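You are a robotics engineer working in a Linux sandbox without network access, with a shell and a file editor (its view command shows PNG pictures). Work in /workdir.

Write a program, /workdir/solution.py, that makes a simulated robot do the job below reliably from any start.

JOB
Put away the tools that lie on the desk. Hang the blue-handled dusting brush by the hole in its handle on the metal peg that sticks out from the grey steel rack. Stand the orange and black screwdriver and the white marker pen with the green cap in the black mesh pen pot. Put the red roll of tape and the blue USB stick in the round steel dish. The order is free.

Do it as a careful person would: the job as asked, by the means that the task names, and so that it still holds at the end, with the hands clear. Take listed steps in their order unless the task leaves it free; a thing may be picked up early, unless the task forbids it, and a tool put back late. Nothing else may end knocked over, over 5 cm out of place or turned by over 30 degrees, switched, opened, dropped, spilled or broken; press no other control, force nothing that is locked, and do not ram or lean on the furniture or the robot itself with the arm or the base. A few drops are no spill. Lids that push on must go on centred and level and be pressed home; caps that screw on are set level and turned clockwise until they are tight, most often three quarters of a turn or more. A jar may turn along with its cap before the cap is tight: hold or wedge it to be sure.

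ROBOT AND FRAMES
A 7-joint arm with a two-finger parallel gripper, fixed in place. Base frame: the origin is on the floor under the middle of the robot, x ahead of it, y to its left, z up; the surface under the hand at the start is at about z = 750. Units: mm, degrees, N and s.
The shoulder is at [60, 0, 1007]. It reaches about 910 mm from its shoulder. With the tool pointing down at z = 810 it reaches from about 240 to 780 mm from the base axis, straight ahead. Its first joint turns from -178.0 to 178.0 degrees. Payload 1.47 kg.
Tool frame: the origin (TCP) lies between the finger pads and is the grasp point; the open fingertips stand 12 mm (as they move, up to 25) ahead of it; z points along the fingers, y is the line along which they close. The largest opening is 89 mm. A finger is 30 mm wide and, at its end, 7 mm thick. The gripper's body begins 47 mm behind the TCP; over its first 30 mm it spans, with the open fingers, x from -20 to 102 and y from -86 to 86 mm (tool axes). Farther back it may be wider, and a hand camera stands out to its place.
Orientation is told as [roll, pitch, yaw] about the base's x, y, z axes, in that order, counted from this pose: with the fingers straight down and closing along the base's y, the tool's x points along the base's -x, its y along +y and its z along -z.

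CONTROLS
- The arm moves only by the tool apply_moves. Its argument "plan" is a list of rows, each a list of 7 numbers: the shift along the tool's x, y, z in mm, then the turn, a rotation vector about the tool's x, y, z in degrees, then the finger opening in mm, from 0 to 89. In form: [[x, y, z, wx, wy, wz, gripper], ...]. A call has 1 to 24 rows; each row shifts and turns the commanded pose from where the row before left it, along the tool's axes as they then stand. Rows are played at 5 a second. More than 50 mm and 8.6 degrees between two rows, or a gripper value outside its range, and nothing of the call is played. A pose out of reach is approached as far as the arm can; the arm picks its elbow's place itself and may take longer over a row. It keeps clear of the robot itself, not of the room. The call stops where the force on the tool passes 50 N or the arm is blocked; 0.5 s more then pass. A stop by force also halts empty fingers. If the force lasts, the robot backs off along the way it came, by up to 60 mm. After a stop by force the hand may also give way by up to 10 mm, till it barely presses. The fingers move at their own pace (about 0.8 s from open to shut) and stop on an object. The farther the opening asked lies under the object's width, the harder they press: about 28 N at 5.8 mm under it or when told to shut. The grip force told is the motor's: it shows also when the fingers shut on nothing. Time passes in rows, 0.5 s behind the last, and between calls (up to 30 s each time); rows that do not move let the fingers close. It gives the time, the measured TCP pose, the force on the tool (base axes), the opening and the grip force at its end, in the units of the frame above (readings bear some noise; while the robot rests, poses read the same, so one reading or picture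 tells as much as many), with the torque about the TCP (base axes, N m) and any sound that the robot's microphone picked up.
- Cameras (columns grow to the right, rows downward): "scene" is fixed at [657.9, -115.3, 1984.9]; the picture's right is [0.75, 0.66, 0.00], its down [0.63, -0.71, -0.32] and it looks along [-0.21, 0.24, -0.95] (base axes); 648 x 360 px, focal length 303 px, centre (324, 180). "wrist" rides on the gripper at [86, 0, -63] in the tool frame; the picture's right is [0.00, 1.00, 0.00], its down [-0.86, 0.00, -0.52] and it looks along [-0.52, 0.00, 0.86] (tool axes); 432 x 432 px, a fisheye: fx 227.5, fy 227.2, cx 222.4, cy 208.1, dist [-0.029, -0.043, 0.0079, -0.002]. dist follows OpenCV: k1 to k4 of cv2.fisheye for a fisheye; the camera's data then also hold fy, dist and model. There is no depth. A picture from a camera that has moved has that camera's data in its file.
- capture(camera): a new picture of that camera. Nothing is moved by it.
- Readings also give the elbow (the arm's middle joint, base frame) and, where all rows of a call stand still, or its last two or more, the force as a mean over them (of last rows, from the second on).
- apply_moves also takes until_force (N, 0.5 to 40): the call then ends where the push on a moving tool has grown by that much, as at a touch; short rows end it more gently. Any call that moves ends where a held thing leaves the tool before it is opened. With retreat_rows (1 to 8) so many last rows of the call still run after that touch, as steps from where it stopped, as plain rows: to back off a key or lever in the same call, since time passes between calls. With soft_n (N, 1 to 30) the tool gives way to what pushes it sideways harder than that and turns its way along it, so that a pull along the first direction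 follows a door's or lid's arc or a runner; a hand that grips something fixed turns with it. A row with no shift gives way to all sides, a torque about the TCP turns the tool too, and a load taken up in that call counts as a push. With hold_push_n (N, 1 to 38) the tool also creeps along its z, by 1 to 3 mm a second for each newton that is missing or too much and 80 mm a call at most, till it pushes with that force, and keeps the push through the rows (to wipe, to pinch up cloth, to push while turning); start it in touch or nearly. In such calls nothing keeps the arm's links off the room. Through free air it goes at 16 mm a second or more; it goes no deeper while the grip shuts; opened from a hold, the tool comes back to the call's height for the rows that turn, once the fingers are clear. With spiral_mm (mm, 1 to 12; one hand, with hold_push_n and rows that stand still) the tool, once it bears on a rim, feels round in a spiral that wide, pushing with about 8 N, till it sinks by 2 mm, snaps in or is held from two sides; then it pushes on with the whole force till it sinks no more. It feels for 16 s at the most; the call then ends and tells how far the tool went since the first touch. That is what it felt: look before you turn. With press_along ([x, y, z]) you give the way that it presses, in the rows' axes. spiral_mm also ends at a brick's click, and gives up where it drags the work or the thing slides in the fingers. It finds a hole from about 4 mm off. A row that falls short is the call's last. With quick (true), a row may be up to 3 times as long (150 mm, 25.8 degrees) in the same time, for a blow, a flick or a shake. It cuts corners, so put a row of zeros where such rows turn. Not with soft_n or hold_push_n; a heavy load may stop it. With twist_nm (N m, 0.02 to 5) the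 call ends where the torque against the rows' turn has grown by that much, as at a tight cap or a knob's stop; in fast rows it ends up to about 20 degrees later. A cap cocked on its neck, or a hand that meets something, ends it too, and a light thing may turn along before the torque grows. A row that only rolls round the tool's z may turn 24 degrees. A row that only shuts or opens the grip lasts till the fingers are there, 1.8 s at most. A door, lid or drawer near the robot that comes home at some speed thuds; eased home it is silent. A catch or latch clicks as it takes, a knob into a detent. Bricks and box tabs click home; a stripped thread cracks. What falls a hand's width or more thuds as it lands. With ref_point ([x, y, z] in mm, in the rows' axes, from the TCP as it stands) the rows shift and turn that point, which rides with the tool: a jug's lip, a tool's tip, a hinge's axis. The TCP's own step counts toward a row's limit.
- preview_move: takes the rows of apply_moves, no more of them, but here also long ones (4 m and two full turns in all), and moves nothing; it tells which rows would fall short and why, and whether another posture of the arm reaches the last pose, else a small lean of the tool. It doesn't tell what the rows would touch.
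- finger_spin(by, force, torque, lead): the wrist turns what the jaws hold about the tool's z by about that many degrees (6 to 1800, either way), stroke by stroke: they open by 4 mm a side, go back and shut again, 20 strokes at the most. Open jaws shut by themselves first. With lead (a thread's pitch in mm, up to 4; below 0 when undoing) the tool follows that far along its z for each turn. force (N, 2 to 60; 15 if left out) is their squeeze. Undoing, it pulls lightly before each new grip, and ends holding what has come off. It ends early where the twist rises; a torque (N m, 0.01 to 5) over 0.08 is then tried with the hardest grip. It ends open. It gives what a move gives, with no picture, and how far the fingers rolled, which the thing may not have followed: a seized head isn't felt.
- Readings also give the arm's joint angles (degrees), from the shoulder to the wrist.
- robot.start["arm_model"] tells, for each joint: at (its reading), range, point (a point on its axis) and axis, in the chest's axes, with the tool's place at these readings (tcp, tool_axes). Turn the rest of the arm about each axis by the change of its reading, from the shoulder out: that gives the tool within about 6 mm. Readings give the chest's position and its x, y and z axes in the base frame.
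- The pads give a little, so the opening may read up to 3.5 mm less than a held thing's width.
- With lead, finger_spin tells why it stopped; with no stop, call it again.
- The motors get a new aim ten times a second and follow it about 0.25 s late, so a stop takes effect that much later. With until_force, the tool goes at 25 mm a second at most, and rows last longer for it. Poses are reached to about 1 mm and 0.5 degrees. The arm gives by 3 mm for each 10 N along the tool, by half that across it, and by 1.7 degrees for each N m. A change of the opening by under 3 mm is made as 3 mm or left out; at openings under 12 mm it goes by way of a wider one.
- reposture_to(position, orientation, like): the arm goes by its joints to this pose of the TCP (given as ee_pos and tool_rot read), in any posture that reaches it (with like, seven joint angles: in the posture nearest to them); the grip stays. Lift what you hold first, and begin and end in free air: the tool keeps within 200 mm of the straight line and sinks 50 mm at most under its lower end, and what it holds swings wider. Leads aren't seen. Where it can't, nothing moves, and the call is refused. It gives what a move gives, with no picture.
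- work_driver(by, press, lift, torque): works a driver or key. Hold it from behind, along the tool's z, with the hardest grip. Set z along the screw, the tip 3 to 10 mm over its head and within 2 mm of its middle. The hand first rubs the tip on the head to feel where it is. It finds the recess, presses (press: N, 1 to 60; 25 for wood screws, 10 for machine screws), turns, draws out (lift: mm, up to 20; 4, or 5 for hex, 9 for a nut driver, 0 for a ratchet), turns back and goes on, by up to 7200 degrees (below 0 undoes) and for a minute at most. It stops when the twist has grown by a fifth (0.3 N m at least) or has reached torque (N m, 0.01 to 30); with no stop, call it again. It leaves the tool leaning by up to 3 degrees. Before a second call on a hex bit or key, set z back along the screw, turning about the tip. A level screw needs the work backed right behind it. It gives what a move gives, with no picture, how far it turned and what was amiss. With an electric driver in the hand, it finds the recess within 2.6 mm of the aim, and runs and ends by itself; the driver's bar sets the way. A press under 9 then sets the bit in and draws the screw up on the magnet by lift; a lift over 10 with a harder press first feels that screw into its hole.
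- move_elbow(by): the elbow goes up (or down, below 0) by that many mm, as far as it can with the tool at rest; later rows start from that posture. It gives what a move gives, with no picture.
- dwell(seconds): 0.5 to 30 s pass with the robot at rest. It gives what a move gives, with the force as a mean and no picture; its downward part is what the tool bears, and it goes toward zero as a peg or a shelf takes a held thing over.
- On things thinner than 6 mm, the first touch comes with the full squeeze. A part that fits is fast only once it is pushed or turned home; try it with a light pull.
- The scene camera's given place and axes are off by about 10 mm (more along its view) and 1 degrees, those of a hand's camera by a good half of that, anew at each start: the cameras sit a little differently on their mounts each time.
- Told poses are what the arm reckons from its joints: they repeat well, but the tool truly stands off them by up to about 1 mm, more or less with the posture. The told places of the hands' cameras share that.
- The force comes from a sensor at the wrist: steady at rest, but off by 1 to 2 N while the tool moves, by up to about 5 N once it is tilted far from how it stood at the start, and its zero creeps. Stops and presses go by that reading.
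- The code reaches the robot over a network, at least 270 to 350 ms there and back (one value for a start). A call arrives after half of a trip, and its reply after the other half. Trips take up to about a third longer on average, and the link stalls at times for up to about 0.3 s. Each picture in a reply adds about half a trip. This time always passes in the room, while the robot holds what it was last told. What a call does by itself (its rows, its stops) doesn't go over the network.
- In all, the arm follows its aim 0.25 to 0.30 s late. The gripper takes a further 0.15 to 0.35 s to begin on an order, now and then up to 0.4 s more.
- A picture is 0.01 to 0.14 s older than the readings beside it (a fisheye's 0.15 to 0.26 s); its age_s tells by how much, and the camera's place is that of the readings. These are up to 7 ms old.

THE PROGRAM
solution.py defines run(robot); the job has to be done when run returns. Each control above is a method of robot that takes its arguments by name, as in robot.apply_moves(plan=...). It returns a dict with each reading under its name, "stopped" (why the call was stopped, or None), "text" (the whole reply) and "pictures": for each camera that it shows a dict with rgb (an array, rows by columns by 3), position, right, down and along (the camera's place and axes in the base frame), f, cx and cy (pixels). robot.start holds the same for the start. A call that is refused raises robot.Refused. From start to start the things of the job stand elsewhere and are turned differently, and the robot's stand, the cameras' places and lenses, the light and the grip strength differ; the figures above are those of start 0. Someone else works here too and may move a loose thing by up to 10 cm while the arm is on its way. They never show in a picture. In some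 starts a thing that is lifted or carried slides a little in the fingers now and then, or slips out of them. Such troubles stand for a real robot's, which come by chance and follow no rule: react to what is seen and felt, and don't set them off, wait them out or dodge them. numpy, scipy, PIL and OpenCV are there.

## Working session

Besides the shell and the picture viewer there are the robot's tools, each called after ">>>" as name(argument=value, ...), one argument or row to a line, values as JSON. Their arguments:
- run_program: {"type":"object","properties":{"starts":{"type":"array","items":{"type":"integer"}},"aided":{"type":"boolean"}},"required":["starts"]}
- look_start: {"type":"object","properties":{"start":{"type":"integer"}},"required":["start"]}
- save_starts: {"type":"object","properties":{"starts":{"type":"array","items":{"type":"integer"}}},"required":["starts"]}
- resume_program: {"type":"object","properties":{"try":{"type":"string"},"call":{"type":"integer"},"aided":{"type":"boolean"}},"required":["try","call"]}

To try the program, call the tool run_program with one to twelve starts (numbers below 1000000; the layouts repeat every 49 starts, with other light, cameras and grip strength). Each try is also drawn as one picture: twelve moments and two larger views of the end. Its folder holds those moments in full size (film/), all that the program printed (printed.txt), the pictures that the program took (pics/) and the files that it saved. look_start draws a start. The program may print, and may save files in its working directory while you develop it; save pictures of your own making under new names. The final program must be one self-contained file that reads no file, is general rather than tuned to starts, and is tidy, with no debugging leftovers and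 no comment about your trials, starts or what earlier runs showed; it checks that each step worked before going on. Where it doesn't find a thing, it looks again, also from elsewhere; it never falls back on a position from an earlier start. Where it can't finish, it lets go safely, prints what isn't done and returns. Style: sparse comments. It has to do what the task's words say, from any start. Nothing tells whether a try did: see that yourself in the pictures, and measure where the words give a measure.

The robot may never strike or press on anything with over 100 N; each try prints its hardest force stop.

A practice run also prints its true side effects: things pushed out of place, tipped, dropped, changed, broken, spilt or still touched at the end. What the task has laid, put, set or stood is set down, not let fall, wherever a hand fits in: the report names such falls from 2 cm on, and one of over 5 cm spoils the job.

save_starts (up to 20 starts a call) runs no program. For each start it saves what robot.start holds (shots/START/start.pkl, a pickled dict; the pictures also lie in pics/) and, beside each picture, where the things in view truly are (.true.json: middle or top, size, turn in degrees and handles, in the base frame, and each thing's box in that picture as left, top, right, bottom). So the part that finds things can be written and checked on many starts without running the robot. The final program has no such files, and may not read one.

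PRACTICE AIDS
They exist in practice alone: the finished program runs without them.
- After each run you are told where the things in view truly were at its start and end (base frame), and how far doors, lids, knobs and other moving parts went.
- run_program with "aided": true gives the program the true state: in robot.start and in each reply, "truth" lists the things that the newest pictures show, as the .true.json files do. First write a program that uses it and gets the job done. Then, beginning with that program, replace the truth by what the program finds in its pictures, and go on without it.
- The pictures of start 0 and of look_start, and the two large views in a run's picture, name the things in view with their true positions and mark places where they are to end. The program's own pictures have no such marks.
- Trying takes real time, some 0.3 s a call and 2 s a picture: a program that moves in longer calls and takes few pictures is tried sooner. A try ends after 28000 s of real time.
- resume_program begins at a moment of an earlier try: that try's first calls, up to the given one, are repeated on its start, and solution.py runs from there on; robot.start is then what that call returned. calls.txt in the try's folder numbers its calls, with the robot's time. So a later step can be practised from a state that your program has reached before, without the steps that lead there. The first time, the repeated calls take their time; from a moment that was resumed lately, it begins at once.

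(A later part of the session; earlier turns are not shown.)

```bash
cd /workdir; sed -n 1,520p solution.py
```

```text
"""Puts away the tools on the desk: brush on the peg, pens in the pot, tape and USB stick in the dish."""
import itertools

import cv2
import numpy as np
from scipy import ndimage
from scipy.optimize import least_squares
from scipy.spatial.transform import Rotation

DESK = 750.0
UP = np.array([0.0, 0.0, 1.0])
SHOULDER = np.array([60.0, 0.0, 1007.0])
CAMERA_AT = np.array([86.2, 0.0, -63.2])
CAMERA_AXES = Rotation.from_euler("xyz", [-31.05, 0, 90], degrees=True).as_matrix()
OPEN = 89.0


class Failed(Exception):
    """A step did not work."""


# ---------------------------------------------------------------- geometry

def unit(v):
    v = np.asarray(v, float)
    return v / np.linalg.norm(v)


def turn(vector):
    return Rotation.from_rotvec(vector, degrees=True).as_matrix()


def turn_vector(matrix):
    return Rotation.from_matrix(matrix).as_rotvec(degrees=True)


def level(angle):
    a = np.radians(angle)
    return np.stack([np.cos(a), np.sin(a), np.zeros_like(a)], -1)


def bearing(v):
    return np.degrees(np.arctan2(v[1], v[0]))


def wrap(angle):
    return (angle + 180) % 360 - 180


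def at_height(p, z):
    return np.array([p[0], p[1], z], float)


def grid(*axes):
    return np.stack(np.meshgrid(*axes, indexing="ij"), -1).reshape(-1, len(axes)).astype(float)


def attitude(heading, pitch=0.0, roll=0.0):
    """Tool axes with the camera's side towards heading; pitch swings the fingers that way too."""
    x = level(heading)
    down = np.c_[x, np.cross(-UP, x), -UP]
    return turn(x * roll) @ down @ turn([0, pitch, 0])


def split(R):
    """The tool's lean off the vertical, as a turn vector, and its heading."""
    axis = np.cross(-UP, R[:, 2])
    lean = axis / (np.linalg.norm(axis) + 1e-12) * np.degrees(np.arccos(np.clip(-R[2, 2], -1, 1)))
    return lean, bearing(turn(-lean) @ R[:, 0])


def stretch(p, R):
    """How far from the shoulder the wrist has to be; the arm gives about 645 mm."""
    w = (p - 247 * R[:, 2] - SHOULDER) @ R
    return np.hypot(np.hypot(w[0], w[1]) - 76, w[2])


def fingertip(width):
    """How far the fingertips stand ahead of the TCP."""
    return 55 * np.sqrt(1 - (max(width / 2 - 9, 0) / 55) ** 2) - 29.9


# ---------------------------------------------------------------- pictures

def pick(image, pixels):
    return ndimage.map_coordinates(image, [pixels[..., 1], pixels[..., 0]], order=1)


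class View:
    """A picture of the hand camera; mount is the camera's true offset in its own axes (mm, degrees)."""

    def __init__(self, picture, width, mount):
        self.rgb = picture["rgb"].astype(np.float32)
        self.width, self.maps = width, None
        self.focal = np.array([picture["f"], picture["fy"]])
        self.centre = np.array([picture["cx"], picture["cy"]])
        self.dist = picture["dist"]
        told = Rotation.from_matrix(np.c_[picture["right"], picture["down"], picture["along"]]).as_matrix()
        self.axes = told @ CAMERA_AXES.T
        self.tcp = np.array(picture["position"]) - self.axes @ CAMERA_AT
        self.set_mount(mount)

    def set_mount(self, mount):
        self.p = self.tcp + self.axes @ (CAMERA_AT + CAMERA_AXES @ mount[:3])
        self.R = self.axes @ CAMERA_AXES @ turn(mount[3:])

    def to_base(self, points):
        return self.tcp + np.asarray(points, float) @ self.axes.T

    def bend(self, angle):
        a, k = angle * angle, self.dist
        return 1 + a * (k[0] + a * (k[1] + a * (k[2] + a * k[3])))

    def project(self, points):
        q = (np.asarray(points) - self.p) @ self.R
        r = np.hypot(q[..., 0], q[..., 1]) + 1e-9
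        angle = np.minimum(np.arctan2(r, q[..., 2]), 1.4)
        return q[..., :2] * (angle * self.bend(angle) / r)[..., None] * self.focal + self.centre

    def ray(self, pixels):
        m = (np.asarray(pixels, float) - self.centre) / self.focal
        angle = seen = np.linalg.norm(m, axis=-1, keepdims=True) + 1e-9
        for _ in range(10):
            angle = np.minimum(seen / self.bend(angle), 1.4)
        return np.concatenate([m * np.sin(angle) / seen, np.cos(angle)], -1) @ self.R.T

    def hit(self, pixels, z):
        d = self.ray(pixels)
        return self.p + d * (z - self.p[2]) / np.minimum(d[..., 2:], -1e-3)

    def sample(self, image, points):
        return pick(image, self.project(points))


def edges(image, pixels, normals, reach):
    """Where the image rises most along each normal, and how steeply."""
    steps = np.arange(-reach, reach + 0.01, 0.25)
    profile = pick(image, pixels[:, None] + normals[:, None] * steps[:, None])
    slope = 4 * ndimage.gaussian_filter1d(profile, 3, axis=1, order=1, mode="nearest")
    return pixels + normals * steps[slope.argmax(1)][:, None], slope.max(1)


def find_mount(views):
    """The camera's true offset, from the outline of the open fingers in front of changing backgrounds."""
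    view = views[0]
    image = np.max([v.rgb.mean(2) for v in views], 0)
    y = view.width / 2 + 0.4
    lines = np.array([[(15, y + 5.4, 8.6), (15, y + 3, 8.6)], [(12, y, 8.8), (-13, y, 8.8)],
                      [(-15, y, 6), (-15, y, -16)], [(15, y + 6.4, -3), (15, y + 6.4, 7)]])
    lines = np.r_[lines, lines * [1, -1, 1]]
    points = view.to_base(np.linspace(lines[:, 0], lines[:, 1], 8, axis=1))
    along = np.gradient(view.project(points), axis=1)
    normals = along[..., ::-1] * [-1, 1] * np.sign(lines[:, :1, 1:2]) / np.linalg.norm(along, axis=2, keepdims=True)
    points, normals = points.reshape(-1, 3), normals.reshape(-1, 2)

    shifts = grid(*[np.arange(-21, 21.1, 1.5)] * 3)
    pixels = view.project(points - (shifts @ view.R.T)[:, None])
    light = np.log(cv2.GaussianBlur(image, (0, 0), 1) + 10)
    contrast = np.clip(pick(light, pixels + 2.5 * normals) - pick(light, pixels - 2.5 * normals), -0.5, 0.6)
    mount = np.r_[shifts[contrast.mean(1).argmax()], 0, 0, 0]

    def misfit(m):
        view.set_mount(m)
        return np.r_[((view.project(points) - found) * normals).sum(1), 3 * m[3:]]

    for reach in (4, 2.5, 2):
        view.set_mount(mount)
        found, _ = edges(image, view.project(points), normals, reach)
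        mount = least_squares(misfit, mount, loss="soft_l1").x
    for v in views:
        v.set_mount(mount)
    return mount


# ---------------------------------------------------------------- finding things

# log(red/green), log(blue/green) and the range of log(green), all against the desk's wood
COLOURS = {
    "wood": (0.0, 0.02, -1.1, 0.4),
    "blue": (-0.47, 0.72, -0.9, 0.0),
    "light": (-0.2, 0.31, -0.5, 1.0),
    "black": (-0.15, 0.26, -3.0, -0.75),
    "orange": (0.24, -0.02, -0.7, 0.1),
    "green": (-0.65, -0.12, -0.8, 0.0),
    "red": (0.68, 0.24, -1.3, -0.4),
}


def colour_maps(view):
    if view.maps is None:
        hue, saturation, value = cv2.split(cv2.cvtColor(view.rgb / 255, cv2.COLOR_RGB2HSV))
        woody = (abs(hue - 33) < 15) & (abs(saturation - 0.47) < 0.23) & (value > 0.35)
        wood = np.median(view.rgb[woody], 0) if woody.sum() > 300 else np.array([195, 158, 114])
        n = np.log((cv2.GaussianBlur(view.rgb, (0, 0), 0.6) + 8) / (wood + 8))
        r, g, b = n[..., 0], n[..., 1], n[..., 2]
        far = np.array([(r - g - a) ** 2 + (b - g - c) ** 2 + 0.4 * (g - np.clip(g, low, high)) ** 2
                        for a, c, low, high in COLOURS.values()])
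        like = np.exp(-(far - far.min(0)) / 0.015)
        maps = dict(zip(COLOURS, like / like.sum(0)), dark=np.clip(-n.max(2) / 0.7, 0, 1))
        maps["grey"] = maps["light"] + maps["black"]
        rows, columns = np.indices(g.shape)
        seen = np.hypot(columns - view.centre[0], rows - view.centre[1]) < 210
        seen &= rows < view.project(view.to_base([38, 0, -47]))[1]
        view.maps = {name: cv2.GaussianBlur(np.float32(m * seen), (0, 0), 0.7) for name, m in maps.items()}
    return view.maps


class Patch:
    """An area of one colour at a height over the thing's foot; its outlines run anticlockwise."""

    def __init__(self, colour, height, *outlines):
        at, ahead = [], []
        for corners in outlines:
            corners = np.r_[corners, corners[:1]] + height * UP
            way = np.r_[0, np.cumsum(np.linalg.norm(np.diff(corners[:, :2], axis=0), axis=1))]
            marks = (np.arange(28) + 0.5) * way[-1] / 28
            for store, m in ((at, marks), (ahead, marks + 0.1)):
                store.extend(np.transpose([np.interp(m, way, column) for column in corners.T]))
        self.colour, self.points = colour, np.array(at)
        self.normals = np.cross((ahead - self.points) * 10, UP)

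    def contrast(self, view, origins, axes, margin):
        """How much more of the colour lies just inside the outline than just outside, for each pose and point."""
        pairs = np.r_[self.points - margin * self.normals, self.points + margin * self.normals]
        points = origins[..., None, :] + pairs @ np.swapaxes(axes, -1, -2)
        return np.subtract(*np.split(view.sample(colour_maps(view)[self.colour], points), 2, axis=-1))


def bar(*profile, arched=(0, 0)):
    """The outline of something long, from its half widths; an arched end runs over the top of a round body."""
    side = np.c_[np.array(profile, float), np.zeros(len(profile))]
    arch = level(np.arange(30, 180, 30))
    back, front = [np.c_[np.full(5, x), r * arch[:, 0], r * arch[:, 1] * rise]
                   for (x, r, _), rise in zip(side[[0, -1]], arched)]
    return np.r_[side * [1, -1, 1], front[::-1], side[::-1], back]


def circle(radius):
    return radius * level(np.arange(0, 360, 10))


class Kind:
    """A thing's looks, with x along its length; seed lies on its first patch, least is the match it needs."""

    def __init__(self, name, height, seed, least, patches, strict=0.0):
        self.name, self.height, self.seed, self.patches = name, height, np.array(seed, float), patches
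        self.least, self.strict = least, strict
        self.outline = np.concatenate([patch.points for patch in patches]) * [1, 1, 0]
        self.round = np.ptp(self.outline[:, 0]) < 1.2 * np.ptp(self.outline[:, 1])
        self.reach = np.linalg.norm(self.outline, axis=1).max()

    def match(self, view, origins, axes, margin):
        """How well the outlines fit the picture, for each pose."""
        steps = [patch.contrast(view, origins, axes, margin) for patch in self.patches]
        fits = [np.maximum(step.mean(-1) - self.strict * step.std(-1), 0) for step in steps]
        return np.sqrt(np.array(fits) + 0.005).mean(0) ** 2


BRUSH = Kind("brush", 17, (-30, 0, 10), 0.3, [
    Patch("blue", 10, bar((-114, 4), (-107, 12), (-85, 15.5), (-60, 13), (-35, 9), (-15, 14), (16, 24))),
    Patch("light", 17, bar((15, 24), (55, 24))),
    Patch("dark", 15, bar((55, 25), (109, 25)))])
SCREWDRIVER = Kind("screwdriver", 31, (-12, 0, 18), 0.26, [
    Patch("orange", 14, bar((-24, 12), (0, 12), arched=(1, 0.5))),
    Patch("orange", 16, bar((-103, 7), (-87, 16), arched=(0, 1))),
    Patch("dark", 15, bar((-87, 16), (-60, 16), (-24, 13), arched=(1, 1))),
    Patch("grey", 10, bar((0, 3), (98, 3)))])
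MARKER = Kind("marker", 18, (28, 0, 10), 0.52, [
    Patch("green", 9, bar((22, 9.5), (69, 9), arched=(1, 0)), bar((-68, 7), (-60, 8), arched=(0, 1))),
    Patch("light", 9, bar((-60, 8.5), (20, 8.5), arched=(1, 1)))])
TAPE = Kind("tape", 19, (25, 0, 19), 0.35, [
    Patch("red", 18, circle(31), circle(20)[::-1])])
STICK = Kind("USB stick", 9, (-20, 0, 7), 0.42, [
    Patch("blue", 7, bar((-29, 9), (16, 9))),
    Patch("grey", 6, bar((17, 6), (29, 6)))], strict=0.7)
POT = Kind("pen pot", 98, (39, 0, 97), 0.28, [
    Patch("dark", 97, circle(41), circle(36.5)[::-1]),
    Patch("dark", 97, circle(41)),
    Patch("black", 5, circle(40))])
DISH = Kind("dish", 42, (0, 0, 17), 0.35, [Patch("grey", 42, circle(74))])
POT_FLOOR, DISH_FLOOR = DESK + 7, DESK + 14


class Thing:
    def __init__(self, kind, at, yaw, score=0.0):
        self.kind, self.at, self.yaw, self.score = kind, at, 0.0 if kind.round else yaw, score

    def outline(self):
        return self.at + self.kind.outline[::3] @ lying(self.yaw).T

    def columns(self):
        """Upright cylinders that cover it, as rows of x, y, top and radius."""
        kind = self.kind
        spine = np.array([[0, kind.reach]]) if kind.round else kind.outline[kind.outline[:, 1] > 0, :2]
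        return np.c_[self.at + spine[:, :1] * level(self.yaw) + kind.height * UP, spine[:, 1]]


def lying(yaw):
    return np.stack([level(yaw), level(yaw + 90), level(yaw) * 0 + UP], -1)


def climb(score, start, steps, rounds=12):
    """Pattern search; score takes many rows of parameters at once."""
    best, steps = np.array(start, float), np.array(steps, float)
    moves = grid(*[(0, -1, 1) if step else (0,) for step in steps])
    for _ in range(rounds):
        values = score(best + moves * steps)
        best = best + moves[values.argmax()] * steps
        steps = steps if values.argmax() else steps / 2
    return best, values.max()


def find(view, kind, allowed, floor=DESK):
    """The best match for a thing that lies at an allowed place, or None."""
    pixels = np.argwhere(colour_maps(view)[kind.patches[0].colour] > 0.4)[:, ::-1]
    seeds = np.unique(np.round(view.hit(pixels, floor + kind.seed[2])[:, :2] / 4), axis=0) * 4
    seeds = seeds[allowed(np.c_[seeds, np.full(len(seeds), floor)]) & (np.hypot(*(seeds - view.p[:2]).T) < 500)]
    if not len(seeds):
        return None
    yaws = np.arange(0, 360, 90 if kind.round else 7.5)

    def origins(poses):
        return np.c_[poses[:, :2], np.full(len(poses), floor)] - kind.seed[0] * level(poses[:, 2])

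    def fit(poses, margin):
        return kind.match(view, origins(poses), lying(poses[:, 2]), margin)

    poses = np.concatenate([np.c_[seeds, np.full(len(seeds), yaw)] for yaw in yaws])
    scores = np.concatenate([fit(part, 4) for part in np.split(poses, len(yaws))])
    best = None
    for _ in range(4):
        pose = poses[scores.argmax()]
        scores[np.linalg.norm(origins(poses) - origins(pose[None]), axis=1) < 12] = -1
        spin = 0 if kind.round else 1
        pose, _ = climb(lambda q: fit(q, 3), pose, (2, 2, 3 * spin), 6)
        pixel = np.linalg.norm(origins(pose[None]) - view.p) / view.focal[0]
        pose, score = climb(lambda q: fit(q, 1.2 * pixel) + fit(q, 2 * pixel), pose, (1, 1, spin))
        if best is None or score / 2 > best.score:
            best = Thing(kind, origins(pose[None])[0], pose[2], score / 2)
    return best


class Desk:
    """The desk's front left corner and edges, from where a picture shows its wood."""

    def __init__(self, view):
        wood = grid(np.arange(-300, 1100, 4), np.arange(-900, 1000, 4), [DESK])
        wood = wood[np.hypot(wood[:, 0], wood[:, 1]) < 1000]
        bright = colour_maps(view)["wood"] * (colour_maps(view)["dark"] < 0.4)
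        wood = wood[view.sample(bright, wood) > 0.7]
        if len(wood) < 2000:
            raise Failed("the desk is not in view")

        def edge(distances):
            counts, marks = np.histogram(distances, np.arange(-1000, 1000, 2))
            rise = np.convolve(counts, [1] * 10 + [-1] * 10, "same")
            return rise.max(), marks[rise.argmax()]

        fronts = {angle: edge(wood @ level(angle)) for angle in np.arange(-90, 120, 0.5)}
        self.heading = max(fronts, key=lambda angle: fronts[angle][0] * (fronts[angle][1] > 100))
        self.axes = np.array([level(self.heading - 90), level(self.heading), UP])
        front = fronts[self.heading][1]
        left = edge(wood[wood @ self.axes[1] < front + 400] @ self.axes[0])[1]
        self.corner = [left, front, 0] @ self.axes

    def at(self, places):
        """Base coordinates of places given as along the front edge, inward and height."""
        return self.corner + np.asarray(places, float) @ self.axes

    def holds(self, points, depth):
        along, inward, _ = ((points - self.corner) @ self.axes.T).T
        return (along > -20) & (along < 900) & (inward > -20) & (inward < depth)

    def admits(self, p, R):
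        """Whether the wrist keeps clear of the rack on the left and of the lamp that hangs over the back."""
        along, inward, _ = ((p - 265 * R[:, 2] - self.corner) @ self.axes.T).T
        return inward < np.select([along < 20, along < 330], [140, 330], 450)


def thin_and_bright(view, size):
    light = cv2.GaussianBlur(view.rgb.mean(2), (0, 0), 0.8)
    tops = cv2.morphologyEx(light, cv2.MORPH_TOPHAT, cv2.getStructuringElement(cv2.MORPH_ELLIPSE, (size, size)))
    return cv2.GaussianBlur(tops, (0, 0), 1.5) / np.median(light[light > 15])


def find_peg(views, places, inward):
    """The place where all views show the bright, upturned end of a rod that runs inward from it."""
    maps = [thin_and_bright(view, 17) for view in views]
    rod = np.array([a * inward - min(a, 18) * UP for a in range(8, 72, 8)])

    def fit(tips):
        ends = [view.sample(m, tips) for view, m in zip(views, maps)]
        rods = [np.sqrt(view.sample(m, tips[:, None] + rod)).mean(1) ** 2 for view, m in zip(views, maps)]
        return np.sqrt(np.prod(ends, 0) * np.prod(rods, 0)) ** (1 / len(views))

    ends = np.min([view.sample(m, places) for view, m in zip(views, maps)], 0)
    places = places[np.argsort(ends)[-3000:]]
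    return climb(fit, places[fit(places).argmax()], (2, 2, 2))


def find_peg_end(views, guess):
    """The middle of the peg's end face, from close views that face it."""
    axes = views[0].axes
    ring = level(np.arange(0, 360, 10)) @ axes.T

    def fit(shifts):
        middles = guess + (shifts @ axes.T)[:, None]
        inner, outer = middles + 3.4 * ring, middles + 4.5 * ring
        steps = [view.sample(view.rgb[..., 2], inner) - view.sample(view.rgb[..., 2], outer) for view in views]
        return np.sqrt(np.maximum(steps, 0)).mean((0, 2))

    shifts = grid(np.arange(-9, 9.1, 0.6), np.arange(-9, 9.1, 0.6), np.arange(-12, 14.1, 1.3))
    shift, score = climb(fit, shifts[fit(shifts).argmax()], (0.3, 0.3, 0.6))
    return guess + axes @ shift, score


def find_hole(view):
    """The middle of the hole on the held brush's near face, in the tool's axes, and how far the brush has swung."""
    side = np.array([(-36.3, 14.6), (-31.3, 15.25), (-26.3, 15.6), (-21.3, 15.65), (-16.3, 15.55), (-11.3, 15.3),
                     (-6.3, 14.6), (-1.3, 13.8), (2.7, 12.7), (6.7, 10.6), (10, 6.8)])
    rim = np.r_[side * [1, -1], [(12, 0)], side[::-1]]
    outward = np.cross(np.c_[np.gradient(rim, axis=0), np.zeros(len(rim))], UP)
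    ferrule = grid([-118.3], np.arange(-8, 9, 2), [-1.5])
    points = np.r_[np.c_[rim, np.full(len(rim), 7)], ferrule]
    normals = np.r_[outward / np.linalg.norm(outward, axis=1, keepdims=True), [(-2.5, 0, 0)] * len(ferrule)]
    image = view.rgb[..., 0] - view.rgb[..., 2]

    def pixels(poses, margin=0.0):
        axes = Rotation.from_euler("zy", poses[:, 3:], degrees=True).as_matrix()
        return view.project(view.to_base(poses[:, None, :3] + (points + margin * normals) @ axes.swapaxes(1, 2)))

    def best(poses):
        steps = np.clip(pick(image, pixels(poses, 1.3)) - pick(image, pixels(poses, -1.3)), -20, 40)
        return poses[steps.mean(1).argmax()]

    # a brush that has shifted has mostly swung about the finger pads
    places = grid(np.arange(40, 86, 1.2), np.arange(-5, 5.1, 1), np.arange(-20, 40, 2), [0])
    pose = best(np.c_[places, np.degrees(np.arctan2(10.5 - places[:, 2], places[:, 0]))])
    pose = best(pose + grid([0], [0], [0], [0], np.arange(-6, 6.1, 0.5)))
    for reach in (4, 3, 2):
        at, out = pixels(pose[None])[0], pixels(pose[None], 1)[0]
        out = (out - at) / np.linalg.norm(out - at, axis=1, keepdims=True)
        found, strength = edges(image, at, out, reach)
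        fit = least_squares(lambda q: ((pixels(q[None])[0] - found) * out).sum(1), pose, loss="cauchy", f_scale=0.4)
        pose = fit.x
    if np.median(abs(fit.fun)) > 0.5 or np.median(strength) < 4:
        raise Failed("the brush's handle is not in view")
    return pose[:3], pose[4]


def hangs(view, tip, desk):
    """Whether the picture shows the brush's handle hanging from the peg with that tip."""
    plumb = np.c_[-UP, desk.axes[0], -desk.axes[1]]

    def fit(poses):
        axes = plumb @ Rotation.from_euler("zy", poses[:, 3:] * [1, -1], degrees=True).as_matrix()
        holes = tip + poses[:, :3] @ desk.axes
        return BRUSH.patches[0].contrast(view, holes + axes @ [102, 0, -9], axes, 3).mean(-1)

    poses = grid((-4, 0, 4), np.arange(5, 76, 5), (-20, -14, -8), np.arange(-15, 16, 3), np.arange(0, 46, 5))
    return fit(poses).max() > 0.45


def coloured(views, kind, places, needed=1):
    """Those of the places at which so many of the views show the thing's main colour."""
    shown = [view.sample(colour_maps(view)[kind.patches[0].colour], places) > 0.6 for view in views]
    return places[np.sum(shown, 0) >= needed]


def find_specks(view, centre):
    """Small parts on the dish's floor, which is smooth elsewhere."""
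    floor = centre + grid(np.arange(-36, 37), np.arange(-36, 37), [6]).reshape(73, 73, 3)
    light = np.log(view.rgb.mean(2) + 10)
    detail = cv2.GaussianBlur(light, (0, 0), 1) - cv2.GaussianBlur(light, (0, 0), 2)
    rough = view.sample(cv2.GaussianBlur(detail ** 2, (0, 0), 3), floor)
    # the spun floor glints at its middle and at its edge
    plain = abs(np.linalg.norm(floor - centre, axis=2) - 24) < 10
    return floor[plain & (rough > 2 * np.median(rough[plain])) & (rough == ndimage.maximum_filter(rough * plain, 25))]


# ---------------------------------------------------------------- arm

class Arm:
    def __init__(self, robot):
        self.robot = robot
        self.state = robot.start
        self.opening = OPEN
        self.mount = np.zeros(6)

    @property
    def pose(self):
        R = Rotation.from_euler("xyz", self.state["tool_rot"], degrees=True).as_matrix()
        return np.array(self.state["ee_pos"], float), R * [-1, 1, -1]

    @property
    def width(self):
        return self.state["grip_width"]

    @property
    def force(self):
        return np.array(self.state.get("mean force", self.state["contact_force"]), float)

    def route(self, goals, step, angle):
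        """Poses through the goals; the hand turns the way that keeps the last joint off its limits."""
        p, R = self.pose
        lean, heading = split(R)
        roll = -self.state["joint angles"][6]
        twist = roll + wrap(heading - bearing(p - SHOULDER) - roll)
        poses = [(p, R)]
        for p1, R1 in goals:
            lean1, heading1 = split(R1)
            twist1 = wrap(heading1 - bearing(p1 - SHOULDER))
            if abs(twist1 - twist) > 300 and abs(twist1) > 150:
                twist1 = twist + wrap(twist1 - twist)
            swing = twist1 - twist + wrap(bearing(p1 - SHOULDER) - bearing(p - SHOULDER))
            count = 1 + int(max(np.linalg.norm(p1 - p) / step, np.hypot(swing, np.linalg.norm(lean1 - lean)) / angle))
            for t in np.arange(1, count + 1) / count:
                poses.append((p + t * (p1 - p), turn(lean + t * (lean1 - lean)) @ attitude(heading + t * swing)))
            p, lean, heading, twist = p1, lean1, heading1, twist1
        return poses
```

```bash
cd /workdir; sed -n 520,900p solution.py
```

```text
        return poses

    def rows(self, poses):
        return [[*((p1 - p) @ R).tolist(), *turn_vector(R.T @ R1).tolist(), self.opening]
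                for (p, R), (p1, R1) in zip(poses, poses[1:])]

    def reaches(self, *goals):
        rows = self.rows(self.route(goals, 400, 45))
        return "every row is in reach" in self.robot.preview_move(plan=rows[:24])["text"]

    def play(self, rows, **options):
        for i in range(0, len(rows), 24):
            self.state = self.robot.apply_moves(plan=rows[i:i + 24], **options)
            if self.state["stopped"]:
                return False
        return True

    def still(self, count):
        return [[0, 0, 0, 0, 0, 0, self.opening]] * count

    def move(self, *goals, step=40, slack=6):
        self.play(self.rows(self.route(goals, step, 7)) + self.still(2))
        p, R = self.pose
        if np.linalg.norm(p - goals[-1][0]) > slack or np.linalg.norm(turn_vector(R.T @ goals[-1][1])) > slack / 2:
            raise Failed(self.state["stopped"] or "the arm fell short")

    def nudge(self, shift):
        self.play([[*(shift @ self.pose[1]).tolist(), 0, 0, 0, self.opening]] + self.still(2))

    def raise_elbow(self):
        if 20 < abs(self.state["joint angles"][2]) < 110:
            self.state = self.robot.move_elbow(by=300)

    def is_tangled(self):
        joints = self.state["joint angles"]
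        return abs(joints[2]) > 90 or abs(joints[4]) > 100

    def unwind(self, p, R):
        """Goes to the pose in the plain posture, with the elbow over the line to the hand."""
        angles = Rotation.from_matrix(R * [-1, 1, -1]).as_euler("xyz", degrees=True)
        plain = [float(bearing(p - SHOULDER)), -15, 0, 100, 0, 75, 0]
        self.state = self.robot.reposture_to(position=p.tolist(), orientation=angles.tolist(), like=plain)

    def feel(self, shift, force):
        """Moves straight on, slowly at the end, until it touches something; tells whether it did."""
        p, R = self.pose
        shift = np.asarray(shift, float)
        slow = p + shift * max(0, 1 - 22 / np.linalg.norm(shift))
        count = 2 + int(np.linalg.norm(slow - p) / 10)
        marks = np.r_[np.linspace(p, slow, count)[:-1], np.linspace(slow, p + shift, 11)]
        touched = not self.play(self.rows([(mark, R) for mark in marks]), until_force=force)
        self.play(self.still(2))
        return touched

    def grip(self, opening):
        if opening != self.opening:
            self.opening = float(opening)
            self.play(self.still(1))

    def look(self):
        self.state = self.robot.dwell(seconds=0.5)
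        return View(self.robot.capture(camera="wrist")["pictures"]["wrist"], self.width, self.mount)


# ---------------------------------------------------------------- planning

def hand_points(width):
    y, tip = width / 2, fingertip(width)
    half = np.r_[grid((-15, 0, 15), (y, y + 7), (tip,)), grid((-15, 15), (y + 10,), (tip - 14, tip - 30)),
                 grid((-15, 15), (y + 26,), (tip - 44,)), grid((-20, 20), (y + 42,), (-47, -77)),
                 grid((-20, 20), (0, 30), (-47,)), grid((-54, 40), (0, 22, 45), (-75, -105, -140, -185, -240)),
                 grid((50, 75, 102), (0, 25), (-47, -90))]
    return np.r_[half, half * [1, -1, 1]]


def clearance(points, columns):
    """Distance of each point from the nearest upright cylinder."""
    if not len(columns):
        return np.full(points.shape[:-1], 1000.0)
    offset = points[..., None, :] - columns[:, :3]
    return np.maximum(np.hypot(offset[..., 0], offset[..., 1]) - columns[:, 3], offset[..., 2]).min(-1)


def strain(p, R):
    """A cost that grows near the limits of the arm."""
    twist = abs(wrap(split(R)[1] - bearing(p - SHOULDER)))
    far = stretch(p, R)
    if far > 642 or twist > 172:
        return np.inf
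    return max(far - 610, 0) / 15 + max(280 - far, 0) / 30 + max(twist - 120, 0) / 40


def best_first(ranked):
    return [choice for cost, choice in sorted(ranked, key=lambda entry: entry[0]) if cost < np.inf]


def camera_pose(eye, heading, pitch):
    R = attitude(heading, pitch)
    return eye - R @ CAMERA_AT, R


def overhead(point, height):
    """A pose from which the camera looks down on the point."""
    out = point - SHOULDER
    return camera_pose(at_height(point, DESK + height), bearing(out), np.clip((np.hypot(*out[:2]) - 200) / 12, 10, 33))


class Grasp:
    """A way to hold a lying thing: where along it, how wide it is there, and how the hand is turned to it."""

    def __init__(self, kind, along, width, spare, yaw, pitch, roll=0):
        self.kind, self.along, self.width, self.opening = kind, along, width, width + 2 * spare
        self.R = attitude(yaw, pitch, roll)
        self.foot = np.array([-np.sign(along), 0, 0])
        middle = np.array([along, 0, kind.height / 2])
        aim = middle + 17 * np.sin(np.radians(pitch)) * level(yaw)
        pads = np.concatenate([grid((-15, 15), (-w / 2 - 7, w / 2 + 7), [fingertip(w)]) for w in (width, self.opening)])
        height = (1.0 if roll else 2.0) - (pads @ self.R[2]).min()
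        self.p = aim + (height - aim[2]) / self.R[2, 2] * self.R[:, 2]
        self.bite = ((self.p - middle + pads[:4] @ self.R.T) @ attitude(yaw, 0, roll)[:, 2]).max()

    def pose(self, at, axes):
        """The tool's pose when the thing's foot is at that place, with those axes."""
        return at + axes @ self.p, axes @ self.R

    def on(self, thing):
        return self.pose(thing.at, lying(thing.yaw))

    def likeness(self, other):
        apart = np.linalg.norm(turn_vector(self.R.T @ other.R))
        return max(0.6 - apart / 50, 0) * (self.kind is other.kind)

    def carried(self):
        """The thing's outline in the tool's axes."""
        return (self.kind.outline[::3] - self.p) @ self.R


def grasps(kind, any_way):
    """The ways to hold a kind of thing, each with a cost; any_way adds those that only serve to shift it."""
    options = itertools.product
    if kind is BRUSH and any_way:
        for (along, width), spare, yaw, pitch, roll in options(
                ((-5, 38), (35, 51), (-40, 26), (-80, 31)), (10, 6), (0, 180), (0, 20, -20), (0, -12, 12)):
            cost = abs(along) / 40 + abs(pitch) / 20 + abs(roll) / 6 + (spare < 10)
            yield cost, Grasp(kind, along, width, spare, yaw, pitch, roll)
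    elif kind is BRUSH:
        for spare, skew in options((11, 7), (0, -6, 6, -11, 11)):
            yield abs(skew) / 4 + (spare < 10), Grasp(kind, -40.5, 26, spare, 180 + skew, 0)
    elif kind is TAPE:
        for spare, yaw, pitch in options((10, 6), range(0, 360, 15), (12, 20, 28, 36, 0, -15)):
            yield abs(pitch - 12) / 20 + (spare < 10), Grasp(kind, 0, 62, spare, yaw, pitch)
    elif kind is STICK:
        for spare, yaw, pitch in options((10, 6), range(0, 360, 90), (12, 0, -12, 24, -24)):
            along, width = (0, 58) if yaw % 180 else (-5, 18)
            cost = abs(pitch - 10) / 15 + (pitch == 0) + (spare < 10) + 3 * (width > 18)
            yield cost, Grasp(kind, along, width, spare, yaw, pitch)
    else:
        holds = ((-58, 31),) if kind is SCREWDRIVER else ((54, 18), (-54, 18), (5, 18))[:2 + any_way]
        for (along, width), spare, side, tilt, roll in options(
                holds, (10, 5), (1, -1), (36, 26, 14, 0, -12, -26), (0, -8, 8, -15, 15, -21, 21)):
            cost = (36 - tilt) / 16 + abs(roll) / 5 + (spare < 10) + 0.7 * (side < 0) + 0.5 * (along != holds[0][0])
            if any_way or tilt > -20:
                yield cost, Grasp(kind, along, width, spare, 0 if along * side < 0 else 180, tilt * side, roll)


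def grasp_cost(grasp, thing, desk, columns):
    p, R = grasp.on(thing)
    cost = strain(p, R) + strain(p + 90 * UP, R)
    if cost == np.inf or grasp.bite < 2.4 or not desk.admits(p, R):
        return np.inf
    points = hand_points(grasp.opening)
    hand = p + points @ R.T
    room = min(clearance(hand, columns).min(), hand[points[:, 2] < -40, 2].min() - DESK - 10)
    return cost + max(14 - room, 0) / 4 + max(6 - grasp.bite, 0) / 2 if room > 1 else np.inf


def desk_places(grasp, source, desk, columns):
    """Free spots on the desk for the held thing from which it is easy to take again, best first."""
    kind, ranked = grasp.kind, []
    easy = best_first(grasps(kind, False))[0]
    spots = desk.at(grid(np.arange(90, 640, 35), np.arange(60, 220, 35), [DESK]))
    for at, yaw in itertools.product(spots, range(0, 360, 30)):
        thing = Thing(kind, at, yaw)
        outline = thing.outline()
        room = clearance(outline, columns).min()
        if room > 20 and desk.holds(outline - 35 * (desk.axes[0] + desk.axes[1]), 225).all():
            cost = sum(grasp_cost(way, thing, desk, columns) for way in ((grasp,) if kind.round else (grasp, easy)))
            ranked.append((cost + np.linalg.norm(at - source.at) / 150 + max(50 - room, 0) / 15, thing))
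    return best_first(ranked)


def dish_places(grasp, dish, desk, clutter):
    """Poses that lay the held thing on the dish's floor, best first."""
    centre, ranked = at_height(dish.at, DISH_FLOOR), []
    offsets = np.concatenate([radius * level(np.arange(0, 360, 10)) for radius in (14, 22, 26, 32, 37)])
    fingers = hand_points(grasp.width + 6) @ grasp.R.T + grasp.p
    points = np.r_[grasp.kind.outline[::2], fingers[fingers[:, 2] < 30]]
    for yaw in np.arange(0, 360, 15.0):
        moved = points @ lying(yaw).T + offsets[:, None]
        wall = (60 + 0.4 * np.minimum(moved[..., 2], 25) - np.hypot(moved[..., 0], moved[..., 1])).min(1)
        gaps = clearance(moved + centre, clutter)
        costs = np.maximum(3 - wall, 0) + (np.maximum(4 - gaps, 0).sum(1) + np.maximum(5 - gaps.min(1), 0)) / 6
        places, R = grasp.pose(centre + offsets, lying(yaw))
        costs = np.where(desk.admits(places, R), costs - np.linalg.norm(offsets, axis=1) / 15, np.inf)
        for i in np.argsort(costs)[:3]:
            away = R[:, 2] @ unit(at_height(centre - SHOULDER, 0))
            ranked.append((costs[i] + strain(places[i] + 50 * UP, R) - 4 * away, (places[i], R)))
    return best_first(ranked)


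def pot_places(grasp, pot, desk, columns, others):
    """Poses that stand the held pen on the pot's floor, best first, each with the way down."""
    kind, ranked = grasp.kind, []
    length = (kind.outline @ grasp.foot).max()
    foot = length * grasp.foot + (9 if kind is MARKER else 5) * UP
    axis = unit(foot - [grasp.along, 0, kind.height / 2])
    hand = hand_points(grasp.width + 14)
    columns = np.r_[columns, np.c_[pot.at + 39 * level(np.arange(0, 360, 10)) + POT.height * UP, np.full(36, 3)]]
    for heading, lean, aside in itertools.product(range(0, 360, 15), (22, 16, 10), (0, -16, 16) if others else (0,)):
        across = level(heading + 90)
        axes = turn(across * (90 - lean - np.degrees(np.arcsin(-axis[2])))) @ lying(heading - bearing(axis))
        # the tip enters beyond the middle, as a pen that sags in the fingers falls short
        mouth = pot.at + POT.height * UP + aside * across + 8 * level(heading)
        end = at_height(pot.at, POT_FLOOR) + aside * across + 52 * np.tan(np.radians(lean)) * level(heading)
        down = unit(end - mouth)
        p, R = grasp.pose(end - axes @ foot, axes)
        cost = strain(p, R) + strain(p - 120 * down, R) + abs(lean - 22) / 15 + split(R)[0] @ split(R)[0] / 2500
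        if cost == np.inf or not desk.admits(np.array([p, p - 120 * down]), R).all():
            continue
        room = min(clearance(p - back * down + hand @ R.T, columns).min() for back in (0, 40))
        line = np.concatenate([end - np.arange(0, 130, 6)[:, None] * way for way in (down, axes @ axis)])
        gap = min([np.linalg.norm(line[:, None] - other, axis=2).min() for other in others], default=20)
        if room > 3:
            cost += max(14 - room, 0) / 4 + max(18 - gap, 0) / 3 - R[:, 2] @ unit(at_height(p - SHOULDER, 0))
            ranked.append((cost, (p, R, down)))
    return best_first(ranked)


# ---------------------------------------------------------------- the job

HOMES = {TAPE: DISH, STICK: DISH, BRUSH: None, MARKER: POT, SCREWDRIVER: POT}
NOTHING = np.zeros((0, 4))
MAX_TRIES = 8


class Job:
    def __init__(self, robot):
        self.arm = Arm(robot)
        self.troubles = (Failed, robot.Refused, ValueError)
        self.desk = self.peg = self.held = self.source = None
        self.things, self.left, self.slips = {}, list(HOMES), []
        # what lies in the dish and stands in the pot, counted from their middles
        self.specks, self.clutter, self.pens = NOTHING[:, :3], NOTHING, {}

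    # ---- what stands in the way

    def pen_lines(self):
        return {kind: self.things[POT].at + line for kind, line in self.pens.items() if POT in self.things}

    def columns(self, *but):
        rows = [thing.columns() for kind, thing in self.things.items() if kind not in but]
        rows += [np.c_[line + 5 * UP, np.full(len(line), kind.height / 2)] for kind, line in self.pen_lines().items()]
        return np.concatenate(rows + [NOTHING])

    def is_clear(self, poses, lowest):
        """Whether the hand and its load keep above that height and away from everything."""
        points = np.r_[hand_points(self.arm.width), self.held.carried()] if self.held else hand_points(OPEN)
        swept = np.concatenate([p + points @ R.T for p, R in poses])
        return swept[:, 2].min() > DESK + lowest and clearance(swept, self.columns()).min() > 15

    def travel(self, goal, slack=6):
        """Up, across and down to the goal; a long way is flown higher than the pot, wherever that stands."""
        (p, R), (p1, R1) = self.arm.pose, goal
        lowest = 40 if np.hypot(*(p1 - p)[:2]) < 190 else POT.height + 15
        for z in np.arange(DESK + 50, DESK + 480, 10):
            goals = [(at_height(p, max(p[2], z)), R), (at_height(p1, max(p1[2], z)), R1)]
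            if self.is_clear([pose for pose in self.arm.route(goals, 25, 12) if pose[0][2] > z - 1], lowest):
                break
        self.arm.move(*goals, goal, slack=slack)
        self.arm.raise_elbow()
        if self.held:
            self.check_hold()
        else:
            self.arm.grip(OPEN)

    def rest_pose(self):
        above = self.desk.at((300, 80, DESK + 480))
        return above, attitude(bearing(above - SHOULDER), 20)

    def untangle(self):
        """Changes the arm's posture high over the desk once its shoulder or wrist has turned over."""
        if self.arm.is_tangled():
            p, R = self.arm.pose
            self.attempt(self.arm.move, (at_height(p, max(p[2], DESK + 300)), R))
            self.attempt(self.travel, self.rest_pose(), 40)
            self.attempt(self.arm.unwind, *self.rest_pose())

    # ---- looking

    def look_from(self, pose):
        p, R = pose
        while not self.is_clear([(p, R)], 50):
            p = p + 20 * UP
        self.travel((p, R), slack=40)
        return self.arm.look()

    def search(self, views, kind, near=None):
        """The best match on the desk in any of the views, away from the other things."""
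        homes = [self.things[home].columns() for home in (DISH, POT) if home in self.things and kind in HOMES]
        homes = np.concatenate(homes + [NOTHING])
        taken = np.r_[homes, self.columns(kind) * [1, 1, 1, 0.7]] if kind is STICK else homes

        def allowed(points):
            free = self.desk.holds(points, 390 if kind in HOMES else 520) & (clearance(points, taken) > 0)
            return free if near is None else free & (np.linalg.norm(points - near, axis=1) < 125 + kind.reach)

        def likely(thing):
            expected = near is not None and np.linalg.norm(thing.at - near) < 12
            least = kind.least * (0.65 if expected else 1)
            return thing.score > least and clearance(thing.outline(), homes).min() > -12

        found = filter(None, [find(view, kind, allowed) for view in views])
        return max(filter(likely, found), key=lambda thing: thing.score, default=None)

    def begin(self):
        arm = self.arm
        views = [View(arm.state["pictures"]["wrist"], arm.width, arm.mount)]
        p, R = arm.pose
        for swing in (45, -45, 90, None):
            try:
                self.desk = Desk(views[-1])
                break
            except Failed:
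                if swing is None:
                    raise
                arm.move((p, attitude(split(R)[1] + swing, 20)), slack=40)
                views.append(arm.look())
        arm.move(self.rest_pose(), slack=40)
        arm.raise_elbow()
        survey = self.survey()
        arm.mount[:] = find_mount(survey + views)
        self.take_stock(survey, (DISH, POT, BRUSH, SCREWDRIVER, MARKER, TAPE, STICK))

    def survey(self):
        return [self.look_from(overhead(self.desk.at((along, inward, DESK)), 350))
                for along, inward in ((580, 130), (360, 150), (140, 190))]

    def take_stock(self, views, kinds):
        for kind in kinds:
            self.things.pop(kind, None)
        for kind in kinds:
            thing = self.search(views, kind)
            if thing:
                self.things[kind] = thing

    def hunt(self, kind):
        """Looks for a missing thing from other places."""
        for along, inward in ((90, 60), (120, 260), (330, 280), (330, 60), (540, 60), (560, 250), (720, 120)):
            goal = overhead(self.desk.at((along, inward, DESK)), 330)
            if strain(*goal) < np.inf:
                thing = self.search([self.look_from(goal)], kind)
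                if thing:
                    self.things[kind] = thing
                    return
        raise Failed(f"the {kind.name} is nowhere to be seen")

    def follow(self, view, kind):
        """Takes the thing's place from the picture; tells how far it has moved, or None if it is not seen."""
        old = self.things[kind]
        new = self.search([view], kind, old.at)
        if new is None:
            return None
        self.things[kind] = new
        return np.linalg.norm(new.at - old.at) + abs(wrap(new.yaw - old.yaw))

    def neighbours_moved(self, view, kind):
        moved = False
        for other, old in list(self.things.items()):
            if other is not kind and np.linalg.norm(old.at - view.tcp) < 240 + other.reach:
                new = self.search([view], other, old.at)
                if new and new.score > 0.8 * old.score and np.linalg.norm(new.at - old.at) > 20:
```

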